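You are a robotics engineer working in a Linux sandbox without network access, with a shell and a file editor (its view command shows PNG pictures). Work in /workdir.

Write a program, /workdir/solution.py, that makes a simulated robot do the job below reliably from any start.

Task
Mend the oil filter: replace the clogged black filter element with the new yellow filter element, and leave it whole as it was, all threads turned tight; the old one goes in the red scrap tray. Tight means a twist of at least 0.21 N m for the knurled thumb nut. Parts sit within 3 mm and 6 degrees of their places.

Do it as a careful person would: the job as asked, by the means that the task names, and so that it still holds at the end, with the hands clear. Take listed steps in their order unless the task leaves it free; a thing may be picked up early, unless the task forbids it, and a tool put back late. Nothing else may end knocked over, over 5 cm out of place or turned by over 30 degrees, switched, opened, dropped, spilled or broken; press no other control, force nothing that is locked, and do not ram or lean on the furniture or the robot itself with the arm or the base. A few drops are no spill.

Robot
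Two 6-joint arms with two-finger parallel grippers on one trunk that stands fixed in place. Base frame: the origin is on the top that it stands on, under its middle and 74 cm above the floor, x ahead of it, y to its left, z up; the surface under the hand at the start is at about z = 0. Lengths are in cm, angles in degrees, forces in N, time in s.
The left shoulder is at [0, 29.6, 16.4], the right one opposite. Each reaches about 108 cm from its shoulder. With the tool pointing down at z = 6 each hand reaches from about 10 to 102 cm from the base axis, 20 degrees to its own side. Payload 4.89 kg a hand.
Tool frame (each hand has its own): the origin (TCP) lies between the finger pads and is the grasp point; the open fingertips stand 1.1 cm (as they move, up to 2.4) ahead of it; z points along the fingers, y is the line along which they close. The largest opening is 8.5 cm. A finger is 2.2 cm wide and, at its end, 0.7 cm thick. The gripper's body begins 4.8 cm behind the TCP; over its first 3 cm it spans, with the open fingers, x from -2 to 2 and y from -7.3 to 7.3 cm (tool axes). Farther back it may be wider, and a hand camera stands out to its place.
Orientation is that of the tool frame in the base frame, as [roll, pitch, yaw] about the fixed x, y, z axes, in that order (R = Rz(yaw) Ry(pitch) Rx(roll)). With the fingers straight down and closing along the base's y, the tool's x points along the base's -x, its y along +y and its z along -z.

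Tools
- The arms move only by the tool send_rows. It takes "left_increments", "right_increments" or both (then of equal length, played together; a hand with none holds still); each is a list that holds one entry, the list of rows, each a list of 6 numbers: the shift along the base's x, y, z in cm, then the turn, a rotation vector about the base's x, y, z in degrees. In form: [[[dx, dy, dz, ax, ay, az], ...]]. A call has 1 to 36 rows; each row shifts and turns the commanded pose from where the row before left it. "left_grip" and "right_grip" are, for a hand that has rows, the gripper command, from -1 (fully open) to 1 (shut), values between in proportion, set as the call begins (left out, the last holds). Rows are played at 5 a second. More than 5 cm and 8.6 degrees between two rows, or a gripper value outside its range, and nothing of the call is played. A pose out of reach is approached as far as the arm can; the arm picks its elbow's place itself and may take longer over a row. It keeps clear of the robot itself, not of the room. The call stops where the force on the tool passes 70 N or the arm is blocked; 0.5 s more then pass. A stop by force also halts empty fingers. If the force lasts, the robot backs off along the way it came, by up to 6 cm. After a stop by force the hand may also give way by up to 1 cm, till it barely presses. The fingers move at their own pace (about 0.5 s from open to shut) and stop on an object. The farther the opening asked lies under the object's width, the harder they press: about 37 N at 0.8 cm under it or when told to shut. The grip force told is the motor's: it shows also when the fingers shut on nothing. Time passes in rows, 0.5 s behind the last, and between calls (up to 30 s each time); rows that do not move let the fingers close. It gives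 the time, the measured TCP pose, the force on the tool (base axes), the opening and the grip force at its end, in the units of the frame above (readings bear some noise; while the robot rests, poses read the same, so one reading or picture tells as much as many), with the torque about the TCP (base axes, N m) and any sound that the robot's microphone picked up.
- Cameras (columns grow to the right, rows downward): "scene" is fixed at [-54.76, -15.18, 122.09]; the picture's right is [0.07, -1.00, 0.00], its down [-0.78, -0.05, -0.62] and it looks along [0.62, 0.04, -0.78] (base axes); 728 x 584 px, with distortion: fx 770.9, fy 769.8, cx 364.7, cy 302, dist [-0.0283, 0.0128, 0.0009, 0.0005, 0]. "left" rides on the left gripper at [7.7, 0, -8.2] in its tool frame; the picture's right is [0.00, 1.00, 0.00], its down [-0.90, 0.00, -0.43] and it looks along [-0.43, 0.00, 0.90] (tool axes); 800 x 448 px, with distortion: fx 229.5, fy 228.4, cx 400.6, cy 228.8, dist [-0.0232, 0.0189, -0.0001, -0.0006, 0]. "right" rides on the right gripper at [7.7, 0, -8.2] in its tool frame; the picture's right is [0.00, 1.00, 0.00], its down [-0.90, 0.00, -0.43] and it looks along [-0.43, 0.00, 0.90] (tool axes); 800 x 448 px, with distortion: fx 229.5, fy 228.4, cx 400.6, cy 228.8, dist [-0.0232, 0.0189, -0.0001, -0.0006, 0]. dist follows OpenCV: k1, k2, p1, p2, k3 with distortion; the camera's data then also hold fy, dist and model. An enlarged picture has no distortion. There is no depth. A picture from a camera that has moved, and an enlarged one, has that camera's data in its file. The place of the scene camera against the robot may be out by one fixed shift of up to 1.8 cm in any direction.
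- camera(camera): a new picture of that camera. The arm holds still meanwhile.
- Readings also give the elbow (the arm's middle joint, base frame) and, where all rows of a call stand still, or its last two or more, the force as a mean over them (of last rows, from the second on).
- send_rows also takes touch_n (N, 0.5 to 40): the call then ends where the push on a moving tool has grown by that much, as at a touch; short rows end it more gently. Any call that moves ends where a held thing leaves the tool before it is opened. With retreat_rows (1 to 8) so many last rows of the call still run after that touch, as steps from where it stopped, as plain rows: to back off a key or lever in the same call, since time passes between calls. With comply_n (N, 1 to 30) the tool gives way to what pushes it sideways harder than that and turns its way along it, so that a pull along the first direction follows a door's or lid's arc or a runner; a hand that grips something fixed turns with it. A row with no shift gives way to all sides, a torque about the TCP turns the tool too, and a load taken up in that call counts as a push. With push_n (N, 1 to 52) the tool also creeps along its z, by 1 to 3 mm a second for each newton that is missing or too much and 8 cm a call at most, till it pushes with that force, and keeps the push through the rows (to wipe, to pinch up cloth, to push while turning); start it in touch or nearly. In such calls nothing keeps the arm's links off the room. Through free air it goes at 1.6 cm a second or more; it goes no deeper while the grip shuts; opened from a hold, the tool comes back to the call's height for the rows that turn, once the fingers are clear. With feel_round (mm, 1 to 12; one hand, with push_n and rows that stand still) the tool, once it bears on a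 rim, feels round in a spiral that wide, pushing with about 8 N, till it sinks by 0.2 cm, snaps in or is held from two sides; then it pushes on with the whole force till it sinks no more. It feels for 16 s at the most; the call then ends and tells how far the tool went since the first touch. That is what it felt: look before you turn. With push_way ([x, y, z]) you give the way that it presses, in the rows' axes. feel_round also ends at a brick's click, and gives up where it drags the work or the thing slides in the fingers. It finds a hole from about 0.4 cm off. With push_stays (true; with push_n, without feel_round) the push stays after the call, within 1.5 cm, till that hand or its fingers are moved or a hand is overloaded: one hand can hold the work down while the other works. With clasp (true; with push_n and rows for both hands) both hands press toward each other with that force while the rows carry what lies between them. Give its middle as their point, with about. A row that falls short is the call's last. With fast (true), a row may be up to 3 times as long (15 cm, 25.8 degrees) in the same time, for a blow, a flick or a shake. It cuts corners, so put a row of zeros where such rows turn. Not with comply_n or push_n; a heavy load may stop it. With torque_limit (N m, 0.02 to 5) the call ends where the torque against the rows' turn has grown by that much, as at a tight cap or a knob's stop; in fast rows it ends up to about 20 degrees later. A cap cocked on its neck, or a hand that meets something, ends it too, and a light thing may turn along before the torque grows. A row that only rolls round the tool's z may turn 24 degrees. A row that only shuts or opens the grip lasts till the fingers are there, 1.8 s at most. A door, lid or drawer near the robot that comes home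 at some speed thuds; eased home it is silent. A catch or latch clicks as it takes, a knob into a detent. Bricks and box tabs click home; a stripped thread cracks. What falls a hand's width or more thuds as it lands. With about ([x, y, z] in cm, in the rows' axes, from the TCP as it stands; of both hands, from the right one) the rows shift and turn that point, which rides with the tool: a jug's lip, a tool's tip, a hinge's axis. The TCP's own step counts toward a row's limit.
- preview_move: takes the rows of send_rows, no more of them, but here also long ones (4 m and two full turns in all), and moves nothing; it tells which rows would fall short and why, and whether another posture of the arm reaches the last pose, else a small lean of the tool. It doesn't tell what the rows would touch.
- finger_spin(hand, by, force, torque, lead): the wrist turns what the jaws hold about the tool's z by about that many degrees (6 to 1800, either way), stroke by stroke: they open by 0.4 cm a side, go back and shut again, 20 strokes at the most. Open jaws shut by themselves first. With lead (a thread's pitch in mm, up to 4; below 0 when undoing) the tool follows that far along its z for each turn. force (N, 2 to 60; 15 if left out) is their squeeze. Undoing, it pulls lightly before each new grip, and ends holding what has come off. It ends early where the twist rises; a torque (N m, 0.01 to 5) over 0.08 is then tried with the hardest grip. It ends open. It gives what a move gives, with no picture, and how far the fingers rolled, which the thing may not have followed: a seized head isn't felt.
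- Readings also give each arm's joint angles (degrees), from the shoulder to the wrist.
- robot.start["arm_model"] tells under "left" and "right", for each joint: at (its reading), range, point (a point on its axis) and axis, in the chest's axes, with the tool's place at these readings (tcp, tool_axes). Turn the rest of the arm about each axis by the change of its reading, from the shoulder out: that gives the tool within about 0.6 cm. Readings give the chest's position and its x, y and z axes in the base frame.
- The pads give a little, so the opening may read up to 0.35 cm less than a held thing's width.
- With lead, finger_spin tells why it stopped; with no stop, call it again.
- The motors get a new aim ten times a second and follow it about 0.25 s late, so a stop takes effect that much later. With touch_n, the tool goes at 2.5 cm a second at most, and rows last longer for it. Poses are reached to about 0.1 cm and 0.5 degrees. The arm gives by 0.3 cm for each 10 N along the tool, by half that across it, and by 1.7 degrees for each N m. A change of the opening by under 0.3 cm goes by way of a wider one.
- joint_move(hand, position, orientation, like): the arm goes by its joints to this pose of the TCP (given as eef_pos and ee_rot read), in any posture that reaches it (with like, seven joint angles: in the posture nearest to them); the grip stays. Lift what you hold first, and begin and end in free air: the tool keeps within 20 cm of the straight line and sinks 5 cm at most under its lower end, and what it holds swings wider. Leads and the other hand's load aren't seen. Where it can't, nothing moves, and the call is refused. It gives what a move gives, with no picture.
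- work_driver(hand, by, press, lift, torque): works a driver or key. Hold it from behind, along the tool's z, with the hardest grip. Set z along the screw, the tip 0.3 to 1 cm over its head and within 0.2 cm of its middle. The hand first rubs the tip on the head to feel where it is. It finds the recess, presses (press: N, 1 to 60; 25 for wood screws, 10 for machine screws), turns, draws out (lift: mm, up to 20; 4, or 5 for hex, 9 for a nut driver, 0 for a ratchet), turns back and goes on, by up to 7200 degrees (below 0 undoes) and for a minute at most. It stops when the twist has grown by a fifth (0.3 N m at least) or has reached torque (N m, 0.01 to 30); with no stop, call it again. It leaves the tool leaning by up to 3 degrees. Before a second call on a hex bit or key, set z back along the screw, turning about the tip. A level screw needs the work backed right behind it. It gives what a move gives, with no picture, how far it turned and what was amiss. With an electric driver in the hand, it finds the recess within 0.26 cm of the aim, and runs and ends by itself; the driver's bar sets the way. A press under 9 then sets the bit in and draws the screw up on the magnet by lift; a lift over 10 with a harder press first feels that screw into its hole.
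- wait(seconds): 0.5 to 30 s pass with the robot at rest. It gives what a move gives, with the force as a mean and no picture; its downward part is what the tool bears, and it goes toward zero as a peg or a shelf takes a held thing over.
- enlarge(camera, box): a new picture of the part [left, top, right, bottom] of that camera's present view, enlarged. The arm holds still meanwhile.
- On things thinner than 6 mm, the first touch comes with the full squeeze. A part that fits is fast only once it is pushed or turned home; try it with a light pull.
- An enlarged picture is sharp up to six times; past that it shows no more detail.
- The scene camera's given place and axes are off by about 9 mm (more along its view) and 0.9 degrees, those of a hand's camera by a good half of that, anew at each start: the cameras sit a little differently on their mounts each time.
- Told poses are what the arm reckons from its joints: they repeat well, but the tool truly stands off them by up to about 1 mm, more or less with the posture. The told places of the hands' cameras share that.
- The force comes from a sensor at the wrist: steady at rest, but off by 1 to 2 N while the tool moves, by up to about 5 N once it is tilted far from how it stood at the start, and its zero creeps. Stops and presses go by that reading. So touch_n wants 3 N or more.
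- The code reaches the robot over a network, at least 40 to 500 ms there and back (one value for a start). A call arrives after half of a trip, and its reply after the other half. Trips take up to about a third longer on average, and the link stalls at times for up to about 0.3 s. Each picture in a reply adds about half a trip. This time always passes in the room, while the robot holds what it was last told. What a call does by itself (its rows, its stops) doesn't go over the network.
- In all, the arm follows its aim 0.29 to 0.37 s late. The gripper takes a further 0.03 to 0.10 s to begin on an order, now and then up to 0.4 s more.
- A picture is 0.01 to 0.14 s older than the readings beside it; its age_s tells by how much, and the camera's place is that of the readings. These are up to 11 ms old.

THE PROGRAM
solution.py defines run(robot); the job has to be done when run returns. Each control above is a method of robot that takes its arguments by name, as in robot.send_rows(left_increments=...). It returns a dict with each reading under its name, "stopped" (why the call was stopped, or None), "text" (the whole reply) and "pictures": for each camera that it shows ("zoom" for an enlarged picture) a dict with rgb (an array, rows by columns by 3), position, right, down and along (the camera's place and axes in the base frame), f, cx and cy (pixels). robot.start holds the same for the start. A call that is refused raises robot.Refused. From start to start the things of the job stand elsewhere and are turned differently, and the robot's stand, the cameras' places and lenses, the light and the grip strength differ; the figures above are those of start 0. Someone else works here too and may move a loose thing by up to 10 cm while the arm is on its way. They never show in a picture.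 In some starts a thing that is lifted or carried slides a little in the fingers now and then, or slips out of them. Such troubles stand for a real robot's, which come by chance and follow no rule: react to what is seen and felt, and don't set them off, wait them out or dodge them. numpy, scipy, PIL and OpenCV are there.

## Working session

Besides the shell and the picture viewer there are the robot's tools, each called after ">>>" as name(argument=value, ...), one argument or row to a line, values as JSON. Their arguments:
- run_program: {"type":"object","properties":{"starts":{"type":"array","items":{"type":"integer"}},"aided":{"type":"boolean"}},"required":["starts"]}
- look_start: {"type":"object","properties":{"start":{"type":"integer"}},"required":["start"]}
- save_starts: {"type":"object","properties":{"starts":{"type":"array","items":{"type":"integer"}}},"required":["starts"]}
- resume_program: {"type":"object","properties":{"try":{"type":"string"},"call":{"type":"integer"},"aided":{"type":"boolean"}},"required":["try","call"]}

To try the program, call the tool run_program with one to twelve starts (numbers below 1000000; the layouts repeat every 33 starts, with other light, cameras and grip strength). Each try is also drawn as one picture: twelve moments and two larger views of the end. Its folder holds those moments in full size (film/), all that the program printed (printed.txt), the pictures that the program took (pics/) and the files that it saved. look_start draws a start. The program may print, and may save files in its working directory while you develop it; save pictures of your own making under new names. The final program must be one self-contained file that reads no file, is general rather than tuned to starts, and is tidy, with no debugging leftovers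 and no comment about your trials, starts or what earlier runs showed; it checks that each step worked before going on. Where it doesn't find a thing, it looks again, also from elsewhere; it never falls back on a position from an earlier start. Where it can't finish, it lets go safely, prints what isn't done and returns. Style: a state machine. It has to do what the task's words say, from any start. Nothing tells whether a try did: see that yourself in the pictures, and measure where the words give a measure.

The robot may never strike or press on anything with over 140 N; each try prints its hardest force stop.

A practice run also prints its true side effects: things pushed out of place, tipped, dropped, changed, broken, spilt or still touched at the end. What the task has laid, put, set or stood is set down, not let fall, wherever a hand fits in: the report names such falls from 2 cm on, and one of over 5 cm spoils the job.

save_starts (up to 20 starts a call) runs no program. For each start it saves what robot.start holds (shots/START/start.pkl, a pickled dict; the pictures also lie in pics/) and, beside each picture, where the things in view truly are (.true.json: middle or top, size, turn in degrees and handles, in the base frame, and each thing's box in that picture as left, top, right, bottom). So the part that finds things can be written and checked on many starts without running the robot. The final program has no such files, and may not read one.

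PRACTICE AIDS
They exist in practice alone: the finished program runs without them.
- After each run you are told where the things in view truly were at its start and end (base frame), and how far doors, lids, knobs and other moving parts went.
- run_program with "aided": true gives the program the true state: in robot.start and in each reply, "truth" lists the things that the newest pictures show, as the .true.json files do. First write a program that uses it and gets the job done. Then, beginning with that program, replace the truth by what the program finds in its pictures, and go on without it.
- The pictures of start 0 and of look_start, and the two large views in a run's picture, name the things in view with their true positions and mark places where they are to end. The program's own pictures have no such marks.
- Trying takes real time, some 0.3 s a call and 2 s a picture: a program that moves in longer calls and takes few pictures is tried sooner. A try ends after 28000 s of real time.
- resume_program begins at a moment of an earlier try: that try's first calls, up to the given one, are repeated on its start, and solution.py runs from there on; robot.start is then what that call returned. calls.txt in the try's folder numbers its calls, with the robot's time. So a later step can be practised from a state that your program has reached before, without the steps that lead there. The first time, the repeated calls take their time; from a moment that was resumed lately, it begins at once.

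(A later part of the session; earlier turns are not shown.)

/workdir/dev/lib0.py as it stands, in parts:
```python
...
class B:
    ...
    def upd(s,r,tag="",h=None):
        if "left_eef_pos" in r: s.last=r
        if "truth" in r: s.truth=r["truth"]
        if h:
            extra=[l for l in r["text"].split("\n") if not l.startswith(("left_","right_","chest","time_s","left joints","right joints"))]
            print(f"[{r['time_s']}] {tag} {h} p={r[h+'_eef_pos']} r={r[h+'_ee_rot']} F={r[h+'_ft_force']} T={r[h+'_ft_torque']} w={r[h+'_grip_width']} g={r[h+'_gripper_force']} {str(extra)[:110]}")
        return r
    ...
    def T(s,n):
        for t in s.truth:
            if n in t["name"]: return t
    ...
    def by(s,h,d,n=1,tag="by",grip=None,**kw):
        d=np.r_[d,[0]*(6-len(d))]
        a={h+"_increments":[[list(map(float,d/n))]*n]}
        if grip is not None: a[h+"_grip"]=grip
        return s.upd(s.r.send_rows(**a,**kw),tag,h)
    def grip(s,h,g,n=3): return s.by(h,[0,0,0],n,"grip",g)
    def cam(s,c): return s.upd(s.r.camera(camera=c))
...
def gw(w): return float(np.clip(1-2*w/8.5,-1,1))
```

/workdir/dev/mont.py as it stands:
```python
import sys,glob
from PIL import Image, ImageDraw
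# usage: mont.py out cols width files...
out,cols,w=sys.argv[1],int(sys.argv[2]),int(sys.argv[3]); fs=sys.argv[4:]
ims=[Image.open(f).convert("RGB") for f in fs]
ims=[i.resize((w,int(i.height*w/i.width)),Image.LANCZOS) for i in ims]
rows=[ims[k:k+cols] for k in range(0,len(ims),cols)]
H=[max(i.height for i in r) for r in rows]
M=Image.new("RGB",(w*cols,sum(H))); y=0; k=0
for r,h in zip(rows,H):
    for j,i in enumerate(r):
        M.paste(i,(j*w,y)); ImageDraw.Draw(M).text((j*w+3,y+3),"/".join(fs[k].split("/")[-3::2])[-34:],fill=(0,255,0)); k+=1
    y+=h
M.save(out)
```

```bash
cd /workdir; grep -E '^\[|^\{' runs/008_start1/printed.txt | grep -v -E 'w=4.6.*' | cut -c1-170 | sed 's/ right//' 
```

```text
[12.3] w p=[26.02, -9.99, 16.96] r=[-179.9, 0.1, -179.9] F=[0.1, -0.6, 0.5] T=[0.09, 0.01, -0.01] w=5.51 g=0.0 []
[14.7] off 0 p=[25.99, -10.07, 14.32] r=[179.8, -0.4, 179.6] F=[0.0, 0.0, 0.3] T=[0.0, 0.01, 0.0] w=5.51 g=0.1 []
[16.8] grip p=[25.99, -10.03, 14.36] r=[179.7, -0.4, 179.6] F=[0.9, 1.7, 0.5] T=[-0.04, 0.13, 0.02] w=3.2 g=40.8 []
[19.0] grip p=[25.99, -10.02, 14.28] r=[179.8, -0.3, 179.6] F=[0.3, -0.1, 0.3] T=[0.01, 0.05, -0.01] w=4.57 g=0.1 []
[21.0] off 0.1 p=[26.03, -9.92, 14.28] r=[-180.0, 0.1, -179.9] F=[0.3, -0.2, 0.2] T=[0.02, 0.03, -0.01] w=4.57 g=0.0 []
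[23.1] grip p=[26.0, -10.02, 14.3] r=[-179.7, 0.2, -179.9] F=[-2.4, -3.3, 1.6] T=[-0.08, 0.1, -0.04] w=3.2 g=40.6 []
[25.1] grip p=[26.02, -9.93, 14.3] r=[179.8, 0.1, -179.9] F=[0.2, 0.2, 0.2] T=[-0.03, 0.01, -0.01] w=4.57 g=0.1 []
[27.0] off 0.2 p=[25.98, -9.79, 14.3] r=[179.8, 0.1, -179.9] F=[0.1, 0.1, 0.2] T=[-0.01, 0.02, -0.01] w=4.57 g=0.0 []
[29.1] grip p=[25.99, -10.0, 14.3] r=[-179.6, 0.1, -179.9] F=[-1.2, -8.3, 1.2] T=[-0.04, -0.07, 0.04] w=3.2 g=40.1 []
[31.5] grip p=[25.99, -10.0, 14.3] r=[-179.6, 0.1, 180.0] F=[0.3, -0.1, 0.3] T=[0.01, 0.04, -0.02] w=4.57 g=0.1 []
[33.5] off -0.3 p=[25.99, -10.01, 14.29] r=[179.7, -0.1, -179.9] F=[-0.2, -0.3, 0.3] T=[0.04, -0.02, -0.01] w=4.57 g=0.1 []
[35.6] grip p=[25.99, -10.02, 14.31] r=[179.7, -0.1, -179.9] F=[0.9, 1.7, 0.3] T=[-0.21, 0.03, 0.09] w=3.2 g=41.1 []
[37.6] grip p=[25.99, -10.01, 14.31] r=[179.8, -0.1, -179.9] F=[-0.2, -0.4, 0.1] T=[0.07, -0.03, -0.01] w=4.57 g=0.1 []
[41.6] go p=[26.0, -10.02, 14.29] r=[179.8, -0.2, 99.8] F=[-0.6, 0.3, -0.2] T=[-0.03, -0.09, -0.01] w=4.57 g=0.1 []
[43.7] grip p=[26.0, -10.02, 14.31] r=[179.8, -0.2, 99.8] F=[0.5, 0.8, -0.2] T=[-0.06, -0.01, 0.0] w=3.13 g=40.5 []
[45.7] turn5 p=[26.0, -10.02, 14.31] r=[179.8, -0.1, 104.9] F=[0.1, 0.3, 0.2] T=[-0.04, 0.05, -0.08] w=3.13 g=40.5 []
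[47.6] turn5 p=[26.0, -10.02, 14.31] r=[179.8, -0.1, 109.9] F=[0.5, 0.4, 0.4] T=[-0.02, 0.06, -0.07] w=3.13 g=41.3 []
[49.5] turn5 p=[26.0, -10.02, 14.31] r=[179.8, -0.1, 114.8] F=[-0.2, -0.3, 0.2] T=[0.07, 0.12, -0.01] w=3.13 g=40.8 []
[51.5] turn5 p=[26.0, -10.02, 14.32] r=[179.8, -0.1, 120.1] F=[-0.1, -0.3, 0.7] T=[0.02, 0.11, -0.01] w=3.13 g=40.7 []
[53.4] turn5 p=[26.0, -10.01, 14.32] r=[179.9, -0.1, 124.9] F=[-0.4, -1.0, 1.2] T=[0.04, -0.03, 0.0] w=3.13 g=41.2 []
[55.4] turn5 p=[26.0, -10.01, 14.32] r=[179.9, -0.1, 129.7] F=[-0.8, -0.7, 1.7] T=[0.01, -0.03, 0.0] w=3.13 g=41.0 []
[57.4] turn5 p=[26.0, -10.01, 14.32] r=[179.9, -0.1, 134.9] F=[0.0, -0.1, 0.6] T=[0.0, -0.02, -0.02] w=3.13 g=40.7 []
[59.3] turn5 p=[26.0, -10.01, 14.32] r=[179.9, -0.1, 140.0] F=[-0.3, -0.1, 1.0] T=[-0.02, 0.03, -0.01] w=3.13 g=40.2 []
[63.1] turn120 p=[26.0, -10.03, 14.36] r=[180.0, -0.1, -100.3] F=[-0.3, 0.9, 0.3] T=[-0.05, -0.1, 0.02] w=3.1 g=40.6 []
[70.5] grip p=[25.99, -10.08, 14.38] r=[-180.0, -0.1, 80.0] F=[1.3, -0.1, 1.1] T=[-0.06, -0.12, -0.01] w=3.1 g=41.0 []
[74.0] turn180 p=[26.01, -9.94, 14.45] r=[-179.9, 0.0, -99.8] F=[1.8, 4.1, 0.4] T=[-0.06, -0.18, 0.03] w=3.1 g=41.2 []
[81.5] grip p=[26.01, -10.01, 14.45] r=[179.9, 0.0, 79.9] F=[-0.4, 0.6, -0.2] T=[-0.03, -0.04, 0.02] w=3.1 g=40.9 []
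[85.1] turn180 p=[26.0, -9.99, 14.52] r=[-179.9, 0.1, -99.8] F=[2.3, 2.7, -0.2] T=[0.07, 0.12, -0.04] w=3.1 g=40.6 []
[93.0] grip p=[25.99, -10.07, 14.53] r=[179.8, 0.1, 79.9] F=[0.2, -0.2, 0.4] T=[0.01, 0.01, 0.0] w=3.1 g=40.4 []
[96.6] turn180 p=[26.01, -9.95, 14.58] r=[-179.9, 0.2, -99.8] F=[2.2, 2.8, -0.1] T=[-0.01, 0.01, -0.02] w=3.1 g=40.2 []
[104.2] grip p=[26.0, -10.02, 14.58] r=[179.9, -0.1, 80.1] F=[1.0, -0.6, 0.7] T=[0.04, -0.04, -0.01] w=3.1 g=41.1 []
[107.8] turn180 p=[26.01, -10.0, 14.65] r=[-180.0, 0.0, -99.9] F=[2.5, 3.6, 0.0] T=[0.0, 0.06, -0.03] w=3.1 g=40.9 []
[115.8] grip p=[25.98, -10.08, 14.67] r=[-180.0, 0.1, 80.0] F=[-0.1, -0.4, 0.0] T=[0.05, -0.02, 0.0] w=3.1 g=40.3 []
[119.4] turn180 p=[26.02, -9.95, 14.74] r=[-179.9, 0.1, -100.0] F=[1.7, 3.2, -0.1] T=[0.02, 0.01, -0.04] w=3.1 g=40.4 []
[127.3] grip p=[25.99, -10.04, 14.79] r=[179.8, 0.0, 79.9] F=[0.3, 0.1, 0.1] T=[-0.03, 0.04, -0.01] w=3.1 g=40.6 []
[130.8] turn180 p=[25.97, -9.97, 14.85] r=[-179.9, 0.1, -99.8] F=[1.8, 3.6, 0.1] T=[0.01, -0.08, -0.02] w=3.1 g=40.6 []
[138.7] grip p=[25.99, -10.07, 14.85] r=[180.0, 0.1, 80.0] F=[-0.3, -0.2, 0.1] T=[0.02, -0.07, 0.0] w=3.1 g=40.6 []
[142.3] turn180 p=[26.02, -9.94, 14.9] r=[-179.9, 0.1, -100.0] F=[2.2, 3.5, 0.0] T=[0.08, -0.09, -0.03] w=3.1 g=41.0 []
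[150.4] grip p=[26.0, -10.05, 14.96] r=[179.8, 0.2, 80.1] F=[-0.1, 0.2, 0.2] T=[-0.02, -0.03, -0.01] w=3.1 g=40.9 []
[154.0] turn180 p=[26.02, -9.98, 15.01] r=[-180.0, 0.2, -100.0] F=[2.0, 3.5, 0.3] T=[-0.01, -0.01, -0.01] w=3.1 g=41.0 []
[161.9] grip p=[25.97, -10.08, 15.05] r=[179.8, 0.0, 80.0] F=[1.1, -0.1, 0.8] T=[-0.02, -0.04, 0.0] w=3.1 g=41.0 []
[165.5] turn180 p=[26.01, -9.98, 15.1] r=[179.9, 0.2, -99.9] F=[2.0, 3.2, 0.5] T=[0.01, 0.03, -0.03] w=3.1 g=40.8 []
[173.4] grip p=[25.99, -10.04, 15.16] r=[179.7, 0.2, 80.0] F=[0.0, -0.5, 0.7] T=[0.07, -0.02, 0.0] w=3.1 g=41.4 []
[177.0] turn180 p=[26.01, -9.97, 15.2] r=[179.8, 0.3, -100.0] F=[1.8, 3.2, -0.1] T=[0.01, 0.04, -0.03] w=3.1 g=40.8 []
[184.5] grip p=[25.99, -10.07, 15.22] r=[179.9, 0.0, 80.1] F=[0.3, -0.3, 0.7] T=[0.02, 0.02, -0.01] w=3.1 g=40.3 []
[188.1] turn180 p=[26.02, -9.97, 15.27] r=[-179.9, 0.1, -99.8] F=[2.3, 3.7, 0.3] T=[-0.02, 0.06, -0.02] w=3.1 g=40.6 []
[190.2] pull p=[26.02, -9.97, 15.27] r=[-180.0, 0.1, -99.8] F=[4.0, 5.2, -5.2] T=[-0.04, 0.06, -0.04] w=3.1 g=40.3 []
[192.3] unpull p=[26.02, -9.97, 15.27] r=[-180.0, 0.2, -99.8] F=[2.7, 3.4, 0.4] T=[0.05, 0.04, -0.01] w=3.1 g=40.6 []
{'name': 'knurled thumb nut', 'centre': [26.0, -10.0, 13.6], 'size': [3.2, 3.2, 1.7], 'yaw': -114.0, 'tilt': 0, 'foot_top_z': [12.7, 14.4]}
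[201.0] grip p=[26.0, -10.05, 15.34] r=[179.9, 0.1, 80.0] F=[1.1, 0.0, 1.2] T=[-0.03, -0.03, -0.03] w=3.1 g=40.6 []
[204.6] turn180 p=[26.02, -10.01, 15.38] r=[179.9, 0.1, -100.0] F=[0.0, -0.1, 0.2] T=[0.01, -0.01, 0.0] w=3.1 g=40.9 []
[206.7] pull p=[25.99, -9.99, 15.52] r=[179.9, 0.1, -100.0] F=[0.1, 0.2, -0.8] T=[-0.04, 0.02, -0.02] w=3.1 g=40.6 []
[208.9] unpull p=[25.99, -10.0, 15.42] r=[179.9, 0.1, -100.0] F=[0.2, 0.0, -0.5] T=[0.0, 0.03, -0.01] w=3.1 g=40.5 []
{'name': 'knurled thumb nut', 'centre': [26.0, -10.0, 13.7], 'size': [3.2, 3.2, 1.7], 'yaw': 66.0, 'tilt': 0, 'foot_top_z': [12.8, 14.5]}
[217.1] grip p=[26.0, -10.01, 15.4] r=[179.9, 0.2, 80.1] F=[0.7, -0.4, 1.2] T=[0.07, 0.15, -0.02] w=3.1 g=41.3 []
[220.6] turn180 p=[25.96, -10.04, 15.47] r=[179.9, 0.2, -100.2] F=[0.4, 0.1, 0.6] T=[0.0, -0.02, -0.01] w=3.1 g=40.5 []
[222.8] pull p=[25.99, -10.03, 15.63] r=[179.9, 0.2, -100.2] F=[0.2, -0.2, -1.0] T=[0.0, 0.02, -0.02] w=3.1 g=40.9 []
[224.9] unpull p=[25.97, -10.04, 15.49] r=[179.9, 0.2, -100.2] F=[0.1, 0.0, -0.5] T=[-0.01, 0.01, -0.01] w=3.1 g=40.6 []
{'name': 'knurled thumb nut', 'centre': [26.0, -10.0, 13.7], 'size': [3.2, 3.2, 1.7], 'yaw': -115.0, 'tilt': 1, 'foot_top_z': [12.8, 14.6]}
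[233.2] grip p=[25.98, -10.04, 15.47] r=[179.9, 0.2, 79.9] F=[0.5, 0.1, -0.2] T=[-0.03, 0.08, -0.02] w=3.1 g=40.7 []
[236.7] turn180 p=[25.99, -10.01, 15.52] r=[179.8, 0.0, -99.9] F=[0.5, -0.1, 0.4] T=[0.02, 0.08, -0.01] w=3.1 g=41.1 []
[238.9] pull p=[26.01, -10.02, 15.77] r=[179.8, 0.0, -99.9] F=[0.5, -0.1, -0.6] T=[-0.01, 0.08, -0.03] w=3.1 g=40.8 []
[241.1] unpull p=[25.99, -10.02, 15.57] r=[179.8, 0.0, -99.9] F=[0.4, 0.1, -0.2] T=[-0.02, 0.04, -0.02] w=3.1 g=40.6 []
{'name': 'knurled thumb nut', 'centre': [26.0, -10.0, 13.7], 'size': [3.2, 3.2, 1.7], 'yaw': 65.0, 'tilt': 1, 'foot_top_z': [12.8, 14.6]}
```

```bash
cd /workdir; cat dev/lib0.py > solution.py; cat >> solution.py <<'EOF'
def run(robot):
    b=B(robot); h="right"
    def w(t="w"): b.upd(robot.wait(seconds=0.5),t,h)
    w()
    b.by(h,[0,0,2],2)
    b.by(h,[0.15,0,0],2)
    b.by(h,[0,0,-3],15,touch_n=4); w(); b.cam(h); print(b.T("nut"))
    for k in range(9):
        r=b.upd(robot.send_rows(right_increments=[[[0,0,-0.125*20/360,0,0,-20]]*(9 if k==0 else 16)+[[0]*6]*2],torque_limit=0.12),"turn",h)
        if k<2: b.cam(h); print(b.T("nut"))
        if r["stopped"]: break
        b.grip(h,gw(4.6),1)
        b.upd(robot.send_rows(right_increments=[[[0,0,0,0,0,20]]*16]),"back",h)
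        b.grip(h,1,1)
    b.cam(h); print(b.T("nut")); w(); print(b.last["right_joint angles"])
    for k in range(14):
        b.upd(robot.send_rows(right_increments=[[[0,0,0,0,0,-2.5]]+[[0]*6]*3]),"turn2.5",h)
        if b.last["right_ft_torque"][2]>0.9: break
    b.cam(h); print(b.T("nut")); w()
EOF
```

```text
(no output)
```

>>> resume_program(
  try="008_start1",
  call=95,
  aided=true,
)

```text
start 1: the program ran to its end; ended at 381 s after 55 calls; force stops 0; side effects: of nut is still touched; picture: runs/009_start1/film.png
truly, at the start (base frame, cm): yellow filter element middle [25.8, -25.1, 2.9], turned -117.0 degrees; blue filter housing middle [26.0, -10.0, 8.1], turned -90.0 degrees; knurled thumb nut middle [26.0, -10.0, 12.8], turned -90.0 degrees; red scrap tray top [21.9, 14.4, 0.4], turned -92.0 degrees; leaflet middle [56.1, -12.8, 13.3], turned -84.0 degrees
truly, at the end (base frame, cm): yellow filter element middle [25.8, -25.1, 2.9], turned -117.0 degrees; blue filter housing middle [26.0, -10.0, 8.1], turned -90.0 degrees; knurled thumb nut middle [26.0, -10.0, 12.8], turned -141.0 degrees; red scrap tray top [21.9, 14.4, 0.4], turned -92.0 degrees; red scrap tray middle [21.9, 14.4, 1.4], turned -92.0 degrees; leaflet middle [56.1, -12.8, 13.3], turned -84.0 degrees
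2, 140.8] F=[0.9, -2.0, 0.9] T=[-0.06, 0.02, -0.06] w=3.1 g=37.7 ['stopped in row 15 (right hand): the torque grew by the amount asked; the commanded pose is now the measured 
{'name': 'knurled thumb nut', 'centre': [26.0, -10.0, 12.9], 'size': [3.2, 3.2, 1.7], 'yaw': -113.0, 'tilt': 0, 'foot_top_z': [12.0, 13.7]}
[350.4] w right p=[25.98, -9.99, 14.58] r=[-180.0, 0.1, 142.1] F=[1.5, -2.1, 0.4] T=[-0.03, -0.08, 0.0] w=3.1 g=36.9 []
[37.3, -12.1, 0.0, 131.4, 119.3, 90.1, 75.2]
[352.4] turn2.5 right p=[25.98, -9.99, 14.58] r=[180.0, 0.0, 139.6] F=[3.5, -2.3, 0.5] T=[-0.1, -0.23, 0.05] w=3.1 g=37.1 []
[354.4] turn2.5 right p=[25.98, -9.99, 14.58] r=[180.0, 0.0, 137.1] F=[3.5, -2.9, 0.2] T=[0.04, -0.11, 0.08] w=3.1 g=37.9 []
[356.3] turn2.5 right p=[25.98, -9.99, 14.58] r=[-180.0, 0.1, 134.6] F=[4.2, -2.9, 0.8] T=[0.03, 0.0, 0.06] w=3.1 g=38.1 []
[358.2] turn2.5 right p=[25.98, -9.98, 14.58] r=[-180.0, 0.1, 132.1] F=[4.5, -3.2, 0.2] T=[0.05, 0.05, 0.1] w=3.1 g=37.7 []
[360.2] turn2.5 right p=[25.98, -9.98, 14.58] r=[180.0, 0.1, 129.8] F=[2.3, -4.6, 0.8] T=[0.1, -0.01, 0.1] w=3.1 g=37.7 []
[362.1] turn2.5 right p=[25.98, -9.98, 14.57] r=[180.0, 0.0, 127.4] F=[5.7, -2.1, 0.3] T=[-0.09, 0.2, 0.16] w=3.1 g=37.2 []
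[364.1] turn2.5 right p=[25.97, -9.98, 14.57] r=[-180.0, 0.2, 125.0] F=[5.7, -1.0, 0.2] T=[-0.12, 0.08, 0.13] w=3.1 g=37.1 []
[366.0] turn2.5 right p=[25.97, -9.97, 14.56] r=[-180.0, 0.1, 122.6] F=[4.0, -2.9, 0.5] T=[-0.05, 0.14, 0.21] w=3.1 g=36.8 []
[367.9] turn2.5 right p=[25.98, -9.97, 14.56] r=[-180.0, 0.0, 120.0] F=[0.2, -1.0, 0.4] T=[0.17, -0.22, 0.25] w=3.1 g=37.8 []
[369.9] turn2.5 right p=[25.98, -9.97, 14.55] r=[-180.0, 0.0, 117.8] F=[2.2, 1.1, 0.8] T=[-0.11, 0.25, 0.25] w=3.1 g=37.9 []
[371.9] turn2.5 right p=[25.98, -9.97, 14.54] r=[-180.0, -0.1, 115.2] F=[-1.1, -1.4, 0.6] T=[0.11, -0.22, 0.37] w=3.13 g=37.5 []
[374.8] turn2.5 right p=[25.98, -9.96, 14.54] r=[180.0, -0.1, 112.4] F=[2.9, 1.6, -2.7] T=[-0.03, 0.07, 0.14] w=3.13 g=37.9 []
[376.7] turn2.5 right p=[25.97, -9.95, 14.54] r=[-180.0, -0.1, 110.5] F=[1.8, 0.3, -1.3] T=[-0.01, 0.27, 0.38] w=3.13 g=38.0 []
[378.7] turn2.5 right p=[25.97, -9.94, 14.53] r=[180.0, -0.2, 107.8] F=[0.9, 1.4, -2.5] T=[0.01, -0.27, 0.31] w=3.17 g=38.9 []
{'name': 'knurled thumb nut', 'centre': [26.0, -10.0, 12.8], 'size': [3.2, 3.2, 1.7], 'yaw': -141.0, 'tilt': 0, 'foot_top_z': [12.0, 13.7]}
[381.1] w right p=[26.0, -9.95, 14.53] r=[-180.0, -0.2, 107.5] F=[0.8, 0.2, -0.1] T=[0.02, 0.29, 0.12] w=3.17 g=39.0 []
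```

```bash
cd /workdir; grep -E '^\[|^\{' runs/009_start1/printed.txt | grep -v -E 'w=4.6.*' | cut -c1-210 | sed 's/ right//' | head -30 
```

```text
[242.6] w p=[26.0, -10.01, 15.57] r=[179.8, 0.0, -99.9] F=[0.6, 0.1, 0.2] T=[-0.02, 0.06, -0.02] w=3.1 g=40.3 []
[244.1] by p=[25.96, -10.1, 17.57] r=[179.8, 0.0, -99.9] F=[0.1, 0.3, -0.9] T=[-0.05, 0.03, -0.03] w=3.1 g=41.1 []
[245.7] by p=[26.09, -10.06, 17.64] r=[179.8, 0.0, -99.9] F=[0.1, -0.1, -0.9] T=[-0.01, 0.0, -0.03] w=3.1 g=41.0 []
[249.0] by p=[26.08, -10.04, 15.73] r=[179.8, 0.0, -99.9] F=[-0.4, 0.5, -0.8] T=[-0.01, 0.05, -0.02] w=3.1 g=40.8 ["stopped in row 11 (right hand): the force on the tool changed by as much as was asked; t
[250.5] w p=[26.09, -10.04, 15.76] r=[179.7, 0.1, -99.9] F=[-2.6, 2.2, -2.0] T=[0.0, 0.08, -0.02] w=3.1 g=40.2 []
{'name': 'knurled thumb nut', 'centre': [26.1, -10.0, 13.9], 'size': [3.2, 3.2, 1.7], 'yaw': 65.0, 'tilt': 1, 'foot_top_z': [13.0, 14.8]}
[254.6] turn p=[26.08, -10.08, 15.78] r=[-179.8, 0.0, 79.9] F=[-4.0, -0.4, 3.7] T=[-0.05, 0.15, -0.01] w=3.1 g=40.7 []
{'name': 'knurled thumb nut', 'centre': [26.1, -10.0, 13.9], 'size': [3.2, 3.2, 1.7], 'yaw': -115.0, 'tilt': 0, 'foot_top_z': [13.1, 14.8]}
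[263.9] grip p=[26.05, -9.97, 15.7] r=[179.9, 0.0, 32.8] F=[-0.1, 1.3, 0.8] T=[0.04, 0.11, -0.01] w=3.2 g=40.8 []
[268.7] turn p=[26.03, -9.96, 15.6] r=[179.8, -0.2, 72.6] F=[-3.0, 0.7, 3.0] T=[-0.03, 0.02, 0.0] w=3.2 g=41.2 []
{'name': 'knurled thumb nut', 'centre': [26.0, -10.0, 13.5], 'size': [3.2, 3.2, 1.7], 'yaw': -75.0, 'tilt': 0, 'foot_top_z': [12.6, 14.3]}
[278.1] grip p=[26.07, -9.95, 15.57] r=[179.7, 0.1, 32.7] F=[-0.3, 0.2, 0.7] T=[0.0, 0.08, -0.04] w=3.13 g=41.1 []
[282.8] turn p=[26.02, -9.94, 15.46] r=[179.9, -0.2, 72.4] F=[-3.2, 1.2, 4.0] T=[-0.07, 0.04, 0.01] w=3.1 g=40.5 []
[291.4] grip p=[26.1, -9.94, 15.39] r=[179.7, 0.0, 32.7] F=[-0.3, -0.4, 0.2] T=[0.02, -0.03, -0.02] w=3.17 g=40.2 []
[296.1] turn p=[26.02, -9.94, 15.28] r=[179.8, -0.2, 72.4] F=[-2.5, 0.7, 4.2] T=[-0.02, 0.02, -0.01] w=3.17 g=41.5 []
[304.6] grip p=[26.11, -9.92, 15.21] r=[179.6, -0.2, 32.6] F=[2.2, 3.2, 0.5] T=[0.06, 0.04, -0.03] w=3.2 g=40.4 []
[309.4] turn p=[26.05, -9.92, 15.1] r=[179.8, -0.1, 72.4] F=[-1.4, 2.5, 0.7] T=[-0.05, 0.02, 0.0] w=3.2 g=40.1 []
[317.4] grip p=[26.07, -9.95, 15.09] r=[179.7, 0.0, 32.7] F=[0.0, -0.3, 0.3] T=[0.05, -0.01, -0.03] w=3.13 g=40.7 []
[322.3] turn p=[26.01, -9.93, 14.97] r=[179.9, -0.1, 72.5] F=[-2.7, 1.3, 3.1] T=[-0.05, -0.07, 0.0] w=3.1 g=40.4 []
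[330.9] grip p=[26.09, -9.94, 14.92] r=[179.8, 0.0, 32.6] F=[0.8, 0.8, 0.3] T=[0.02, 0.15, -0.03] w=3.17 g=41.0 []
[335.8] turn p=[26.02, -9.92, 14.81] r=[179.8, -0.1, 72.4] F=[-4.0, 1.0, 3.6] T=[-0.04, -0.04, 0.01] w=3.17 g=40.7 []
[337.8] grip p=[26.02, -9.92, 14.8] r=[179.8, -0.1, 72.3] F=[0.1, -0.2, 0.7] T=[0.01, 0.01, -0.02] w=4.57 g=0.0 []
[342.1] back p=[26.11, -9.95, 14.74] r=[179.9, 0.2, 32.7] F=[-0.2, 0.0, 0.4] T=[-0.02, -0.03, -0.01] w=4.57 g=0.1 []
[344.3] grip p=[26.1, -9.93, 14.74] r=[179.8, 0.1, 32.6] F=[-0.5, -0.3, 0.7] T=[0.01, -0.04, -0.01] w=3.2 g=40.7 []
[348.1] turn p=[25.97, -9.98, 14.58] r=[180.0, 0.2, 140.8] F=[0.9, -2.0, 0.9] T=[-0.06, 0.02, -0.06] w=3.1 g=37.7 ['stopped in row 15 (right hand): the torque grew by the amount asked; the commanded pose 
{'name': 'knurled thumb nut', 'centre': [26.0, -10.0, 12.9], 'size': [3.2, 3.2, 1.7], 'yaw': -113.0, 'tilt': 0, 'foot_top_z': [12.0, 13.7]}
[350.4] w p=[25.98, -9.99, 14.58] r=[-180.0, 0.1, 142.1] F=[1.5, -2.1, 0.4] T=[-0.03, -0.08, 0.0] w=3.1 g=36.9 []
[37.3, -12.1, 0.0, 131.4, 119.3, 90.1, 75.2]
[352.4] turn2.5 p=[25.98, -9.99, 14.58] r=[180.0, 0.0, 139.6] F=[3.5, -2.3, 0.5] T=[-0.1, -0.23, 0.05] w=3.1 g=37.1 []
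[354.4] turn2.5 p=[25.98, -9.99, 14.58] r=[180.0, 0.0, 137.1] F=[3.5, -2.9, 0.2] T=[0.04, -0.11, 0.08] w=3.1 g=37.9 []
```

```bash
cd /workdir; cat > dev/tri.py <<'EOF'
import pickle,numpy as np,cv2
def P(s,c="scene"): return pickle.load(open(f'shots/{s}/start.pkl','rb'))['pictures'][c]
def ray(p,u,v):
    K=np.array([[p['f'],0,p['cx']],[0,p['fy'],p['cy']],[0,0,1]])
    x,y=cv2.undistortPoints(np.array([[[u,v]]],float),K,p['dist'])[0,0]
    d=x*p['right']+y*p['down']+p['along']; return p['position'],d/np.linalg.norm(d)
def tri(obs):
    A=np.zeros((3,3));b=np.zeros(3)
    for s,u,v in obs:
        o,d=ray(P(s),u,v); M=np.eye(3)-np.outer(d,d); A+=M;b+=M@o
    return np.linalg.solve(A,b).round(1)
def onplane(s,u,v,ax,val,c="scene"):
    o,d=ray(P(s,c),u,v); return (o+d*(val-o[ax])/d[ax]).round(1)
print("plate front",tri([(12,258,345),(14,395,421),(6,340,451),(3,252,336),(2,342,382)]))
print("pole base",tri([(12,298,372),(14,388,462),(6,347,497),(3,225,360),(2,378,395)]))
print("pole",onplane(13,5,128,1,0),onplane(3,5,15,1,0),onplane(12,345,0,1,0),onplane(2,530,0,1,0))
print("plate back",tri([(12,345,392),(3,198,386),(2,421,410)]))
print("foot",onplane(12,300,452,2,0),onplane(3,240,396,2,0))
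print("head",onplane(7,690,40,1,0),onplane(7,680,160,1,0))
print("corner",onplane(0,380,268,2,-74,"right"),onplane(0,425,232,2,-74,"right"),onplane(0,240,155,2,-74,"right"))
print("table edge", onplane(0,415,142,2,0),onplane(0,90,322,2,0),onplane(0,715,355,2,0),onplane(0,487,582,2,0))
print("table 6", onplane(6,622,80,2,0),onplane(6,50,152,2,0),onplane(6,720,508,2,0),onplane(6,55,500,2,0))
print("leaflet 6", onplane(6,270,247,2,0),onplane(6,486,209,2,0),onplane(6,231,97,2,26.5),onplane(6,492,60,2,26.5))
EOF
python3 dev/tri.py; python3 -c "
import pickle,numpy as np
from PIL import Image
ims=[pickle.load(open(f'shots/{s}/start.pkl','rb'))['pictures']['scene']['rgb'] for s in (20,36,39,23,33,35)]
Image.fromarray(np.vstack([np.hstack(ims[:3]),np.hstack(ims[3:])])).resize((1640,876)).save('dev/a.png')"
```

```text
plate front [ 5.5 -0.2 11.8]
pole base [-1.2 -0.1 11.6]
pole [-5.4  0.  42.9] [-15.    0.   74.6] [-9.7  0.  49.9] [-14.5   0.   65.1]
plate back [-9.1 -0.5 12.5]
foot [ 0.6 -1.2  0. ] [-2.  -1.3 -0. ]
head [-13.4   0.   82. ] [-16.1   0.   75.4]
corner [134.8 -56.9 -74. ] [110.1 -30.4 -74. ] [  67.8 -122.9  -74. ]
table edge [ 92.8 -17.8   0. ] [33.7 45.4 -0. ] [ 33.7 -77.1   0. ] [-12.7 -31.7   0. ]
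table 6 [ 70.9 -67.4   0. ] [73.7 49.7  0. ] [-12.5 -59.9   0. ] [ 7.3 50.1  0. ]
leaflet 6 [46.2  8.7  0. ] [ 47.1 -33.1   0. ] [60.3  8.6 26.5] [ 60.2 -31.4  26.5]
```

View /workdir/dev/a.png

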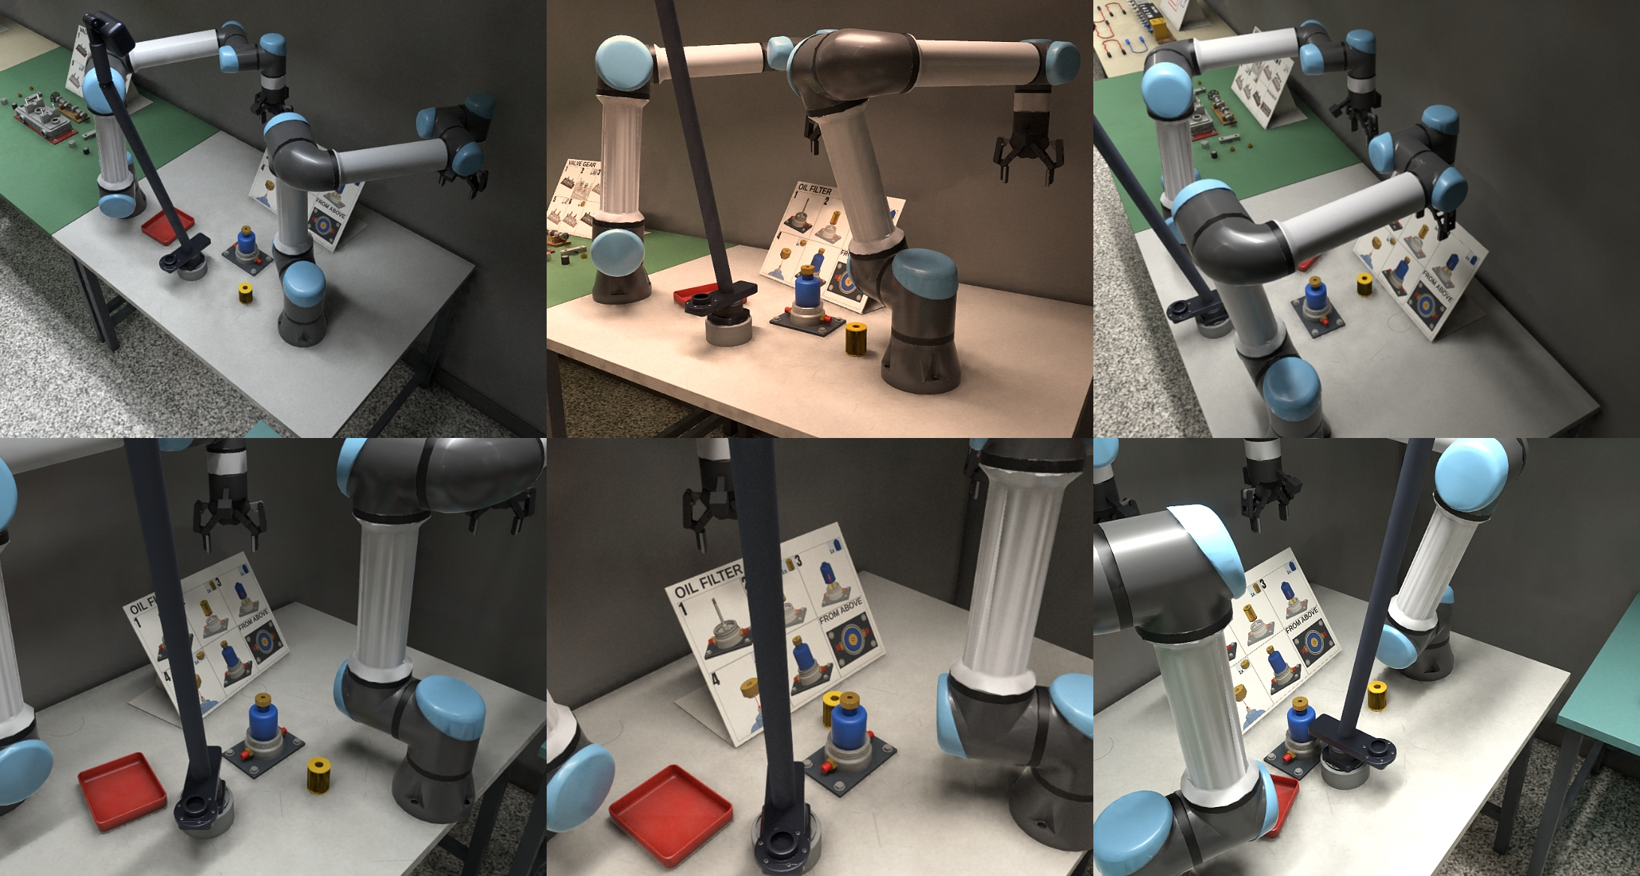

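```bash
cd /workdir
mkdir -p src; cat > src/10_body.py <<'EOF'
"""Replace the element of the oil filter.

The right hand undoes the thumb nut, lifts the housing, scraps the old element,
fits the new one and closes the filter again.  The left hand fetches whatever
lies too near the right arm's base.  Lengths are in cm, angles in degrees.
A pose is [x, y, z, yaw, pitch, roll]; with all angles zero the fingers point
down and close along y, and the hand's camera stands out toward -x.
"""
import cv2
import numpy as np
from scipy import ndimage
from scipy.optimize import least_squares
from scipy.spatial.distance import cdist
from scipy.spatial.transform import Rotation

UP = np.array([0.0, 0.0, 1.0])
HAND_DOWN = np.diag([-1.0, 1.0, -1.0])

# The robot.
SHOULDER_Z, UPPER_ARM, FOREARM, WRIST, TOOL = 16.4, 42.5, 39.2, 10.0, 24.2
UPPER_OFFSET, FORE_OFFSET, WRIST_OFFSET = 13.8, 0.7, 13.4
WRIST_RANGE = 168.0
FULL_OPEN = 8.5
FINGER_TIP = 2.4


class Trouble(Exception):
    """A step did not work out; the job looks again and goes on from there."""


def unit(v):
    return v / np.linalg.norm(v, axis=-1, keepdims=True)


def wrap(angle):
    return (angle + 180.0) % 360.0 - 180.0


def pose(xy, z, yaw, pitch=0.0, roll=0.0):
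    return np.array([xy[0], xy[1], z, yaw, pitch, roll], float)


def raised(p, dz):
    return p + np.array([0, 0, dz, 0, 0, 0])


def axes_of(p):
    """The tool's axes (as columns) at one pose or many."""
    return Rotation.from_euler("ZYX", np.asarray(p)[..., 3:], degrees=True).as_matrix() @ HAND_DOWN


def angles_of(axes):
    return Rotation.from_matrix(axes @ HAND_DOWN).as_euler("ZYX", degrees=True)


def between(a, b, step=2.0, turn=8.0):
    """Poses from a (left out) to b, no farther apart than step and turn."""
    count = max(1, np.linalg.norm(b[:3] - a[:3]) / step, np.linalg.norm(b[3:] - a[3:]) / turn)
    return np.linspace(a, b, int(np.ceil(count)) + 1)[1:]


def chain(a, b, radius, count):
    """Balls (x, y, z, radius) in a row from a to b."""
    centres = np.moveaxis(np.linspace(np.asarray(a, float), np.asarray(b, float), count), 0, -2)
    return np.concatenate([centres, np.full(centres.shape[:-1] + (1,), radius)], -1)


def gap(balls, others):
    """Least distance between each set of balls (n, m, 4) and the balls others (k, 4)."""
    if not len(others):
        return np.full(len(balls), np.inf)
    flat = balls.reshape(-1, 4)
    nearest = (cdist(flat[:, :3], others[:, :3]) - others[:, 3]).min(1) - flat[:, 3]
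    return nearest.reshape(len(balls), -1).min(1)


MAST = np.vstack([chain([-1.2, 0, 11.6], [-15, 0, 75], 2.3, 28),
                  chain([-9, -1.4, 11], [4.2, -1.4, 11], 1.5, 8),
                  chain([-9, 1.4, 11], [4.2, 1.4, 11], 1.5, 8),
                  chain([0, 0, 1], [-1, 0, 6], 5.0, 3),
                  chain([-14, -5, 86], [-14, 5, 86], 9.0, 3)])


def gripper_balls(opening):
    """The gripper and its camera as balls in the tool frame."""
    half = opening / 2
    balls = [chain([0, -half - 1.1, -6.3], [0, half + 1.1, -6.3], 2.0, 6),
             chain([0, 0, -10.5], [0, 0, -TOOL - 2], 4.0, 7),
             chain([8.0, 0, -9.0], [5.0, 0, -12.0], 2.2, 3)]
    for side in (-1, 1):
        balls.append(chain([0, side * (half + 0.3), 1.2], [0, side * (half + 0.8), -3.6], 1.2, 4))
    return np.vstack(balls)


class Linkage:
    """Where the links of one arm lie for given poses of its tool."""

    def __init__(self, base, side):
        self.base = np.array([base[0], base[1], SHOULDER_Z])
        self.side = side

    def facing(self, p):
        """The direction in which the arm faces for the pose or poses p."""
        wrist = p[..., :3] - TOOL * axes_of(p)[..., 2] - self.base
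        sine = WRIST_OFFSET / np.maximum(np.hypot(wrist[..., 0], wrist[..., 1]), WRIST_OFFSET)
        bearing = wrap(np.degrees(np.arctan2(wrist[..., 1], wrist[..., 0])) - 60 * self.side) + 60 * self.side
        return bearing - self.side * np.degrees(np.arcsin(sine))

    def unwound(self, p):
        """The same pose, with the yaw that the wrist's joint can reach."""
        p = np.array(p, float)
        facing = self.facing(p)
        p[..., 3] = facing + wrap(p[..., 3] - facing)
        return p

    def rest_pose(self, facing):
        """Folded up high over its own base, above the way of the other arm."""
        ahead = np.array([np.cos(np.radians(facing)), np.sin(np.radians(facing)), 0])
        return pose(self.base + 25 * ahead + self.side * WRIST_OFFSET * np.cross(UP, ahead), 64, facing)

    def balls(self, poses, opening):
        """Balls of the inner links, the forearm and the hand, and which poses are in reach."""
        axes = axes_of(poses)
        facing = self.facing(poses)
        ahead = np.stack([np.cos(np.radians(facing)), np.sin(np.radians(facing)), 0 * facing], -1)
        inward = self.side * np.cross(UP, ahead)
        wrist = poses[:, :3] - TOOL * axes[:, :, 2]
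        link = unit(np.cross(axes[:, :, 2], self.side * inward))
        knee = wrist - WRIST * link
        out, high = ((knee - self.base) * ahead).sum(1), knee[:, 2] - SHOULDER_Z
        span = np.hypot(out, high)
        cosine = (UPPER_ARM ** 2 + span ** 2 - FOREARM ** 2) / (2 * UPPER_ARM * span)
        lean = np.arctan2(out, high) - np.arccos(np.clip(cosine, -1, 1))
        elbow = self.base + UPPER_ARM * (np.sin(lean)[:, None] * ahead + np.cos(lean)[:, None] * UP)
        base = np.broadcast_to(self.base, elbow.shape)
        fore_end = knee - (WRIST_OFFSET - FORE_OFFSET) * inward
        inner = np.concatenate([
            chain(base - 17 * UP, base - 15 * UP, 7.7, 2), chain(base - 10 * UP, base + UP, 6.2, 4),
            chain(base, base + (UPPER_OFFSET + 1) * inward, 6.6, 6),
            chain(base + UPPER_OFFSET * inward, elbow + UPPER_OFFSET * inward, 5.2, 13)], 1)
        middle = np.concatenate([chain(elbow + (UPPER_OFFSET + 1) * inward, elbow, 6.6, 5),
                                 chain(elbow, fore_end, 4.5, 13)], 1)
        grip = gripper_balls(opening)
        grip = np.concatenate([poses[:, None, :3] + np.einsum("nij,mj->nmi", axes, grip[:, :3]),
                               np.broadcast_to(grip[:, 3:], (len(poses), len(grip), 1))], 2)
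        hand = np.concatenate([chain(fore_end - 2 * inward, knee, 4.4, 5),
                               chain(knee - 2 * link, wrist, 4.4, 5), grip], 1)
        reach = ((span > 16) & (span < UPPER_ARM + FOREARM - 2) & (((wrist - self.base) * ahead).sum(1) > 8)
                 & (np.abs(poses[:, 3] - facing) < WRIST_RANGE))
        return inner, middle, hand, reach

    def clearance(self, poses, opening, obstacles):
        """For each pose, how far the arm keeps from the obstacles and from itself."""
        inner, middle, hand, reach = self.balls(np.atleast_2d(poses), opening)
        own = (np.linalg.norm(hand[:, :, None, :3] - inner[:, None, :, :3], axis=3)
               - hand[:, :, None, 3] - inner[:, None, :, 3]).min((1, 2))
        moving = np.concatenate([inner[:, 6:], middle, hand], 1)
        return np.where(reach, np.minimum(own, gap(moving, obstacles)), -10.0)
EOF
cat > dev/t_reach.py <<'EOF'
exec(open("/workdir/src/10_body.py").read())
import pickle,json
R=Linkage([6,-42],1); L=Linkage([6,42],-1)
d=pickle.load(open('/workdir/shots/1/start.pkl','rb'))
for A,n in ((R,"right"),(L,"left")):
    p=pose(d[n+"_eef_pos"],d[n+"_eef_pos"][2],0); i,m,h,r=A.balls(p[None],8.5); print(A.facing(p),d[n+"_joint angles"],m[0,5],d[n+"_elbow"])
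def allb(A,p): return np.concatenate(A.balls(p[None],8.5)[:3],1)[0]
yaws=np.arange(-180,180,10.)
def best(A,xy,z,w,obs):
    P=A.unwound(np.array([pose(xy,z,y) for y in yaws])); c=np.minimum(A.clearance(P,w,obs),A.clearance(raised(P,14),w,obs))
    return c
obsR=np.vstack([MAST,allb(L,L.rest_pose(-60))])
for s in range(33):
    T={}
    for c in ['scene','left','right']:
        for t in json.load(open(f'/workdir/shots/{s}/pics/000_{c}.true.json'))['things']: T[t['name']]=t.get('centre',t.get('top'))
    f=T['blue filter housing']; e=T['yellow filter element']; t=T.get('red scrap tray')
    c=best(R,f,9,7.5,obsR); c2=best(R,f,14.3,4.6,obsR)
    le={fa:round(best(L,e,4.8,7,np.vstack([MAST,allb(R,R.rest_pose(fa))])).max(),1) for fa in (60,0,-30,-60)}
    print(s,f[:2],"filt",c.max().round(1),(c2>1.5).sum()*10,"el",e[:2],best(R,e,4.8,7,obsR).max().round(1),list(map(float,le.values())),"tray",t and best(R,t,5.2,7,obsR).max().round(1))
EOF
python3 dev/t_reach.py
```

```text
-18.27831458464721 [-18.2, -14.4, 0.0, 91.6, 77.3, 90.1, -18.3] [ -4.02575488 -38.68850766  57.56756317   4.5       ] [-3.81, -38.01, 57.61]
-27.055769679438473 [27.0, 19.2, 0.0, 66.7, 85.9, 90.0, 27.0] [18.44117713 35.64564236 56.53837628  4.5       ] [18.11, 34.99, 56.51]
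0 [18.4, -9.9] filt 13.1 340 el [28.5, -8.0] 15.9 [16.6, 16.6, 15.4, 16.0] tray 3.5
1 [26.0, -10.0] filt 15.3 340 el [25.8, -25.1] 4.8 [9.8, 9.3, 2.5, 1.2] tray 14.0
2 [11.0, 0.0] filt 4.6 340 el [6.6, -21.1] -10.0 [6.2, -4.4, -3.8, 2.0] tray None
3 [16.0, -10.0] filt 11.4 330 el [8.2, -26.9] -10.0 [3.6, -8.1, -8.3, -2.5] tray 9.4
4 [6.0, -10.0] filt 5.8 340 el [3.3, -27.1] -10.0 [1.0, -7.9, -5.5, 2.1] tray None
5 [11.0, -10.0] filt 8.3 340 el [13.0, -27.8] -10.0 [5.3, -3.5, -8.8, -7.0] tray 13.9
6 [26.0, -10.0] filt 15.3 340 el [41.6, -9.0] 19.0 [18.2, 18.2, 18.2, 18.2] tray 14.5
7 [16.0, -10.0] filt 11.4 330 el [28.1, -15.5] 11.2 [13.8, 13.8, 9.5, 9.8] tray 5.2
8 [31.0, -5.0] filt 19.8 330 el [25.9, -18.3] 8.5 [12.5, 11.2, 6.0, 6.3] tray 14.3
9 [16.0, -10.0] filt 11.4 330 el [26.4, -14.2] 11.2 [14.1, 13.6, 9.3, 9.7] tray 12.5
10 [31.0, -5.0] filt 19.8 330 el [20.8, -22.8] 3.6 [10.0, 4.9, -0.8, -0.5] tray 15.1
11 [21.0, -5.0] filt 13.7 330 el [10.4, -20.3] -10.0 [8.0, -2.3, -2.3, 0.5] tray 11.1
12 [6.0, -10.0] filt 5.8 340 el [2.4, -29.0] -10.0 [-1.0, -8.1, -4.2, 2.5] tray 7.7
13 [26.0, -10.0] filt 15.3 340 el [37.8, -8.0] 19.4 [17.6, 17.6, 17.6, 17.6] tray 16.3
14 [11.0, -5.0] filt 5.3 330 el [14.1, -19.1] 3.6 [9.9, 0.9, -0.4, 0.8] tray 5.1
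15 [16.0, -5.0] filt 9.5 340 el [20.7, -28.2] -10.0 [7.6, 4.2, -3.2, -3.8] tray 9.1
16 [16.0, -10.0] filt 11.4 330 el [11.4, -28.5] -10.0 [3.9, -4.9, -8.4, -6.0] tray 13.8
17 [6.0, -10.0] filt 5.8 340 el [-0.3, -30.4] -10.0 [-3.6, -8.3, -2.3, 1.0] tray 7.7
18 [31.0, -5.0] filt 19.8 330 el [25.7, -31.4] -10.0 [7.4, 7.4, 1.9, -2.9] tray 14.1
19 [31.0, -5.0] filt 19.8 330 el [21.0, -32.4] -10.0 [5.8, 4.5, -2.3, -7.3] tray 14.6
20 [16.0, -10.0] filt 11.4 330 el [2.6, -21.9] -10.0 [4.8, -4.2, -2.7, 4.6] tray 6.9
21 [11.0, -5.0] filt 5.3 330 el [17.4, -15.9] 6.6 [11.1, 5.5, 3.3, 4.3] tray 8.7
22 [26.0, -10.0] filt 15.3 340 el [34.0, -5.9] 19.3 [17.6, 17.6, 17.6, 17.6] tray 14.1
23 [18.4, -9.9] filt 13.1 340 el [7.7, -20.5] -10.0 [6.4, -3.6, -3.2, 1.7] tray 2.3
24 [16.0, -10.0] filt 11.4 330 el [4.0, -24.8] -10.0 [3.4, -7.3, -5.6, 2.1] tray 7.3
25 [31.0, -5.0] filt 19.8 330 el [28.7, -32.2] 3.9 [8.0, 8.0, 5.0, -0.4] tray 15.3
26 [16.0, -10.0] filt 11.4 330 el [24.1, -33.9] -10.0 [6.1, 6.1, 0.9, -5.2] tray 7.7
27 [16.0, -10.0] filt 11.4 330 el [17.5, -22.4] -10.0 [9.9, 1.9, -2.6, -1.9] tray 13.2
28 [16.0, -10.0] filt 11.4 330 el [16.4, -23.4] -10.0 [9.3, 0.5, -4.0, -3.2] tray 6.5
29 [31.0, -5.0] filt 19.8 330 el [23.0, -15.0] 9.2 [13.6, 10.4, 6.6, 7.1] tray 15.4
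30 [31.0, -5.0] filt 19.8 330 el [33.4, -18.8] 12.3 [13.6, 13.5, 12.0, 10.9] tray None
31 [31.0, -5.0] filt 19.8 330 el [32.3, -23.8] 9.3 [11.7, 11.7, 9.1, 6.7] tray 14.6
32 [26.0, -10.0] filt 15.3 340 el [36.7, -11.0] 18.0 [16.6, 16.6, 16.6, 16.6] tray 10.8
```

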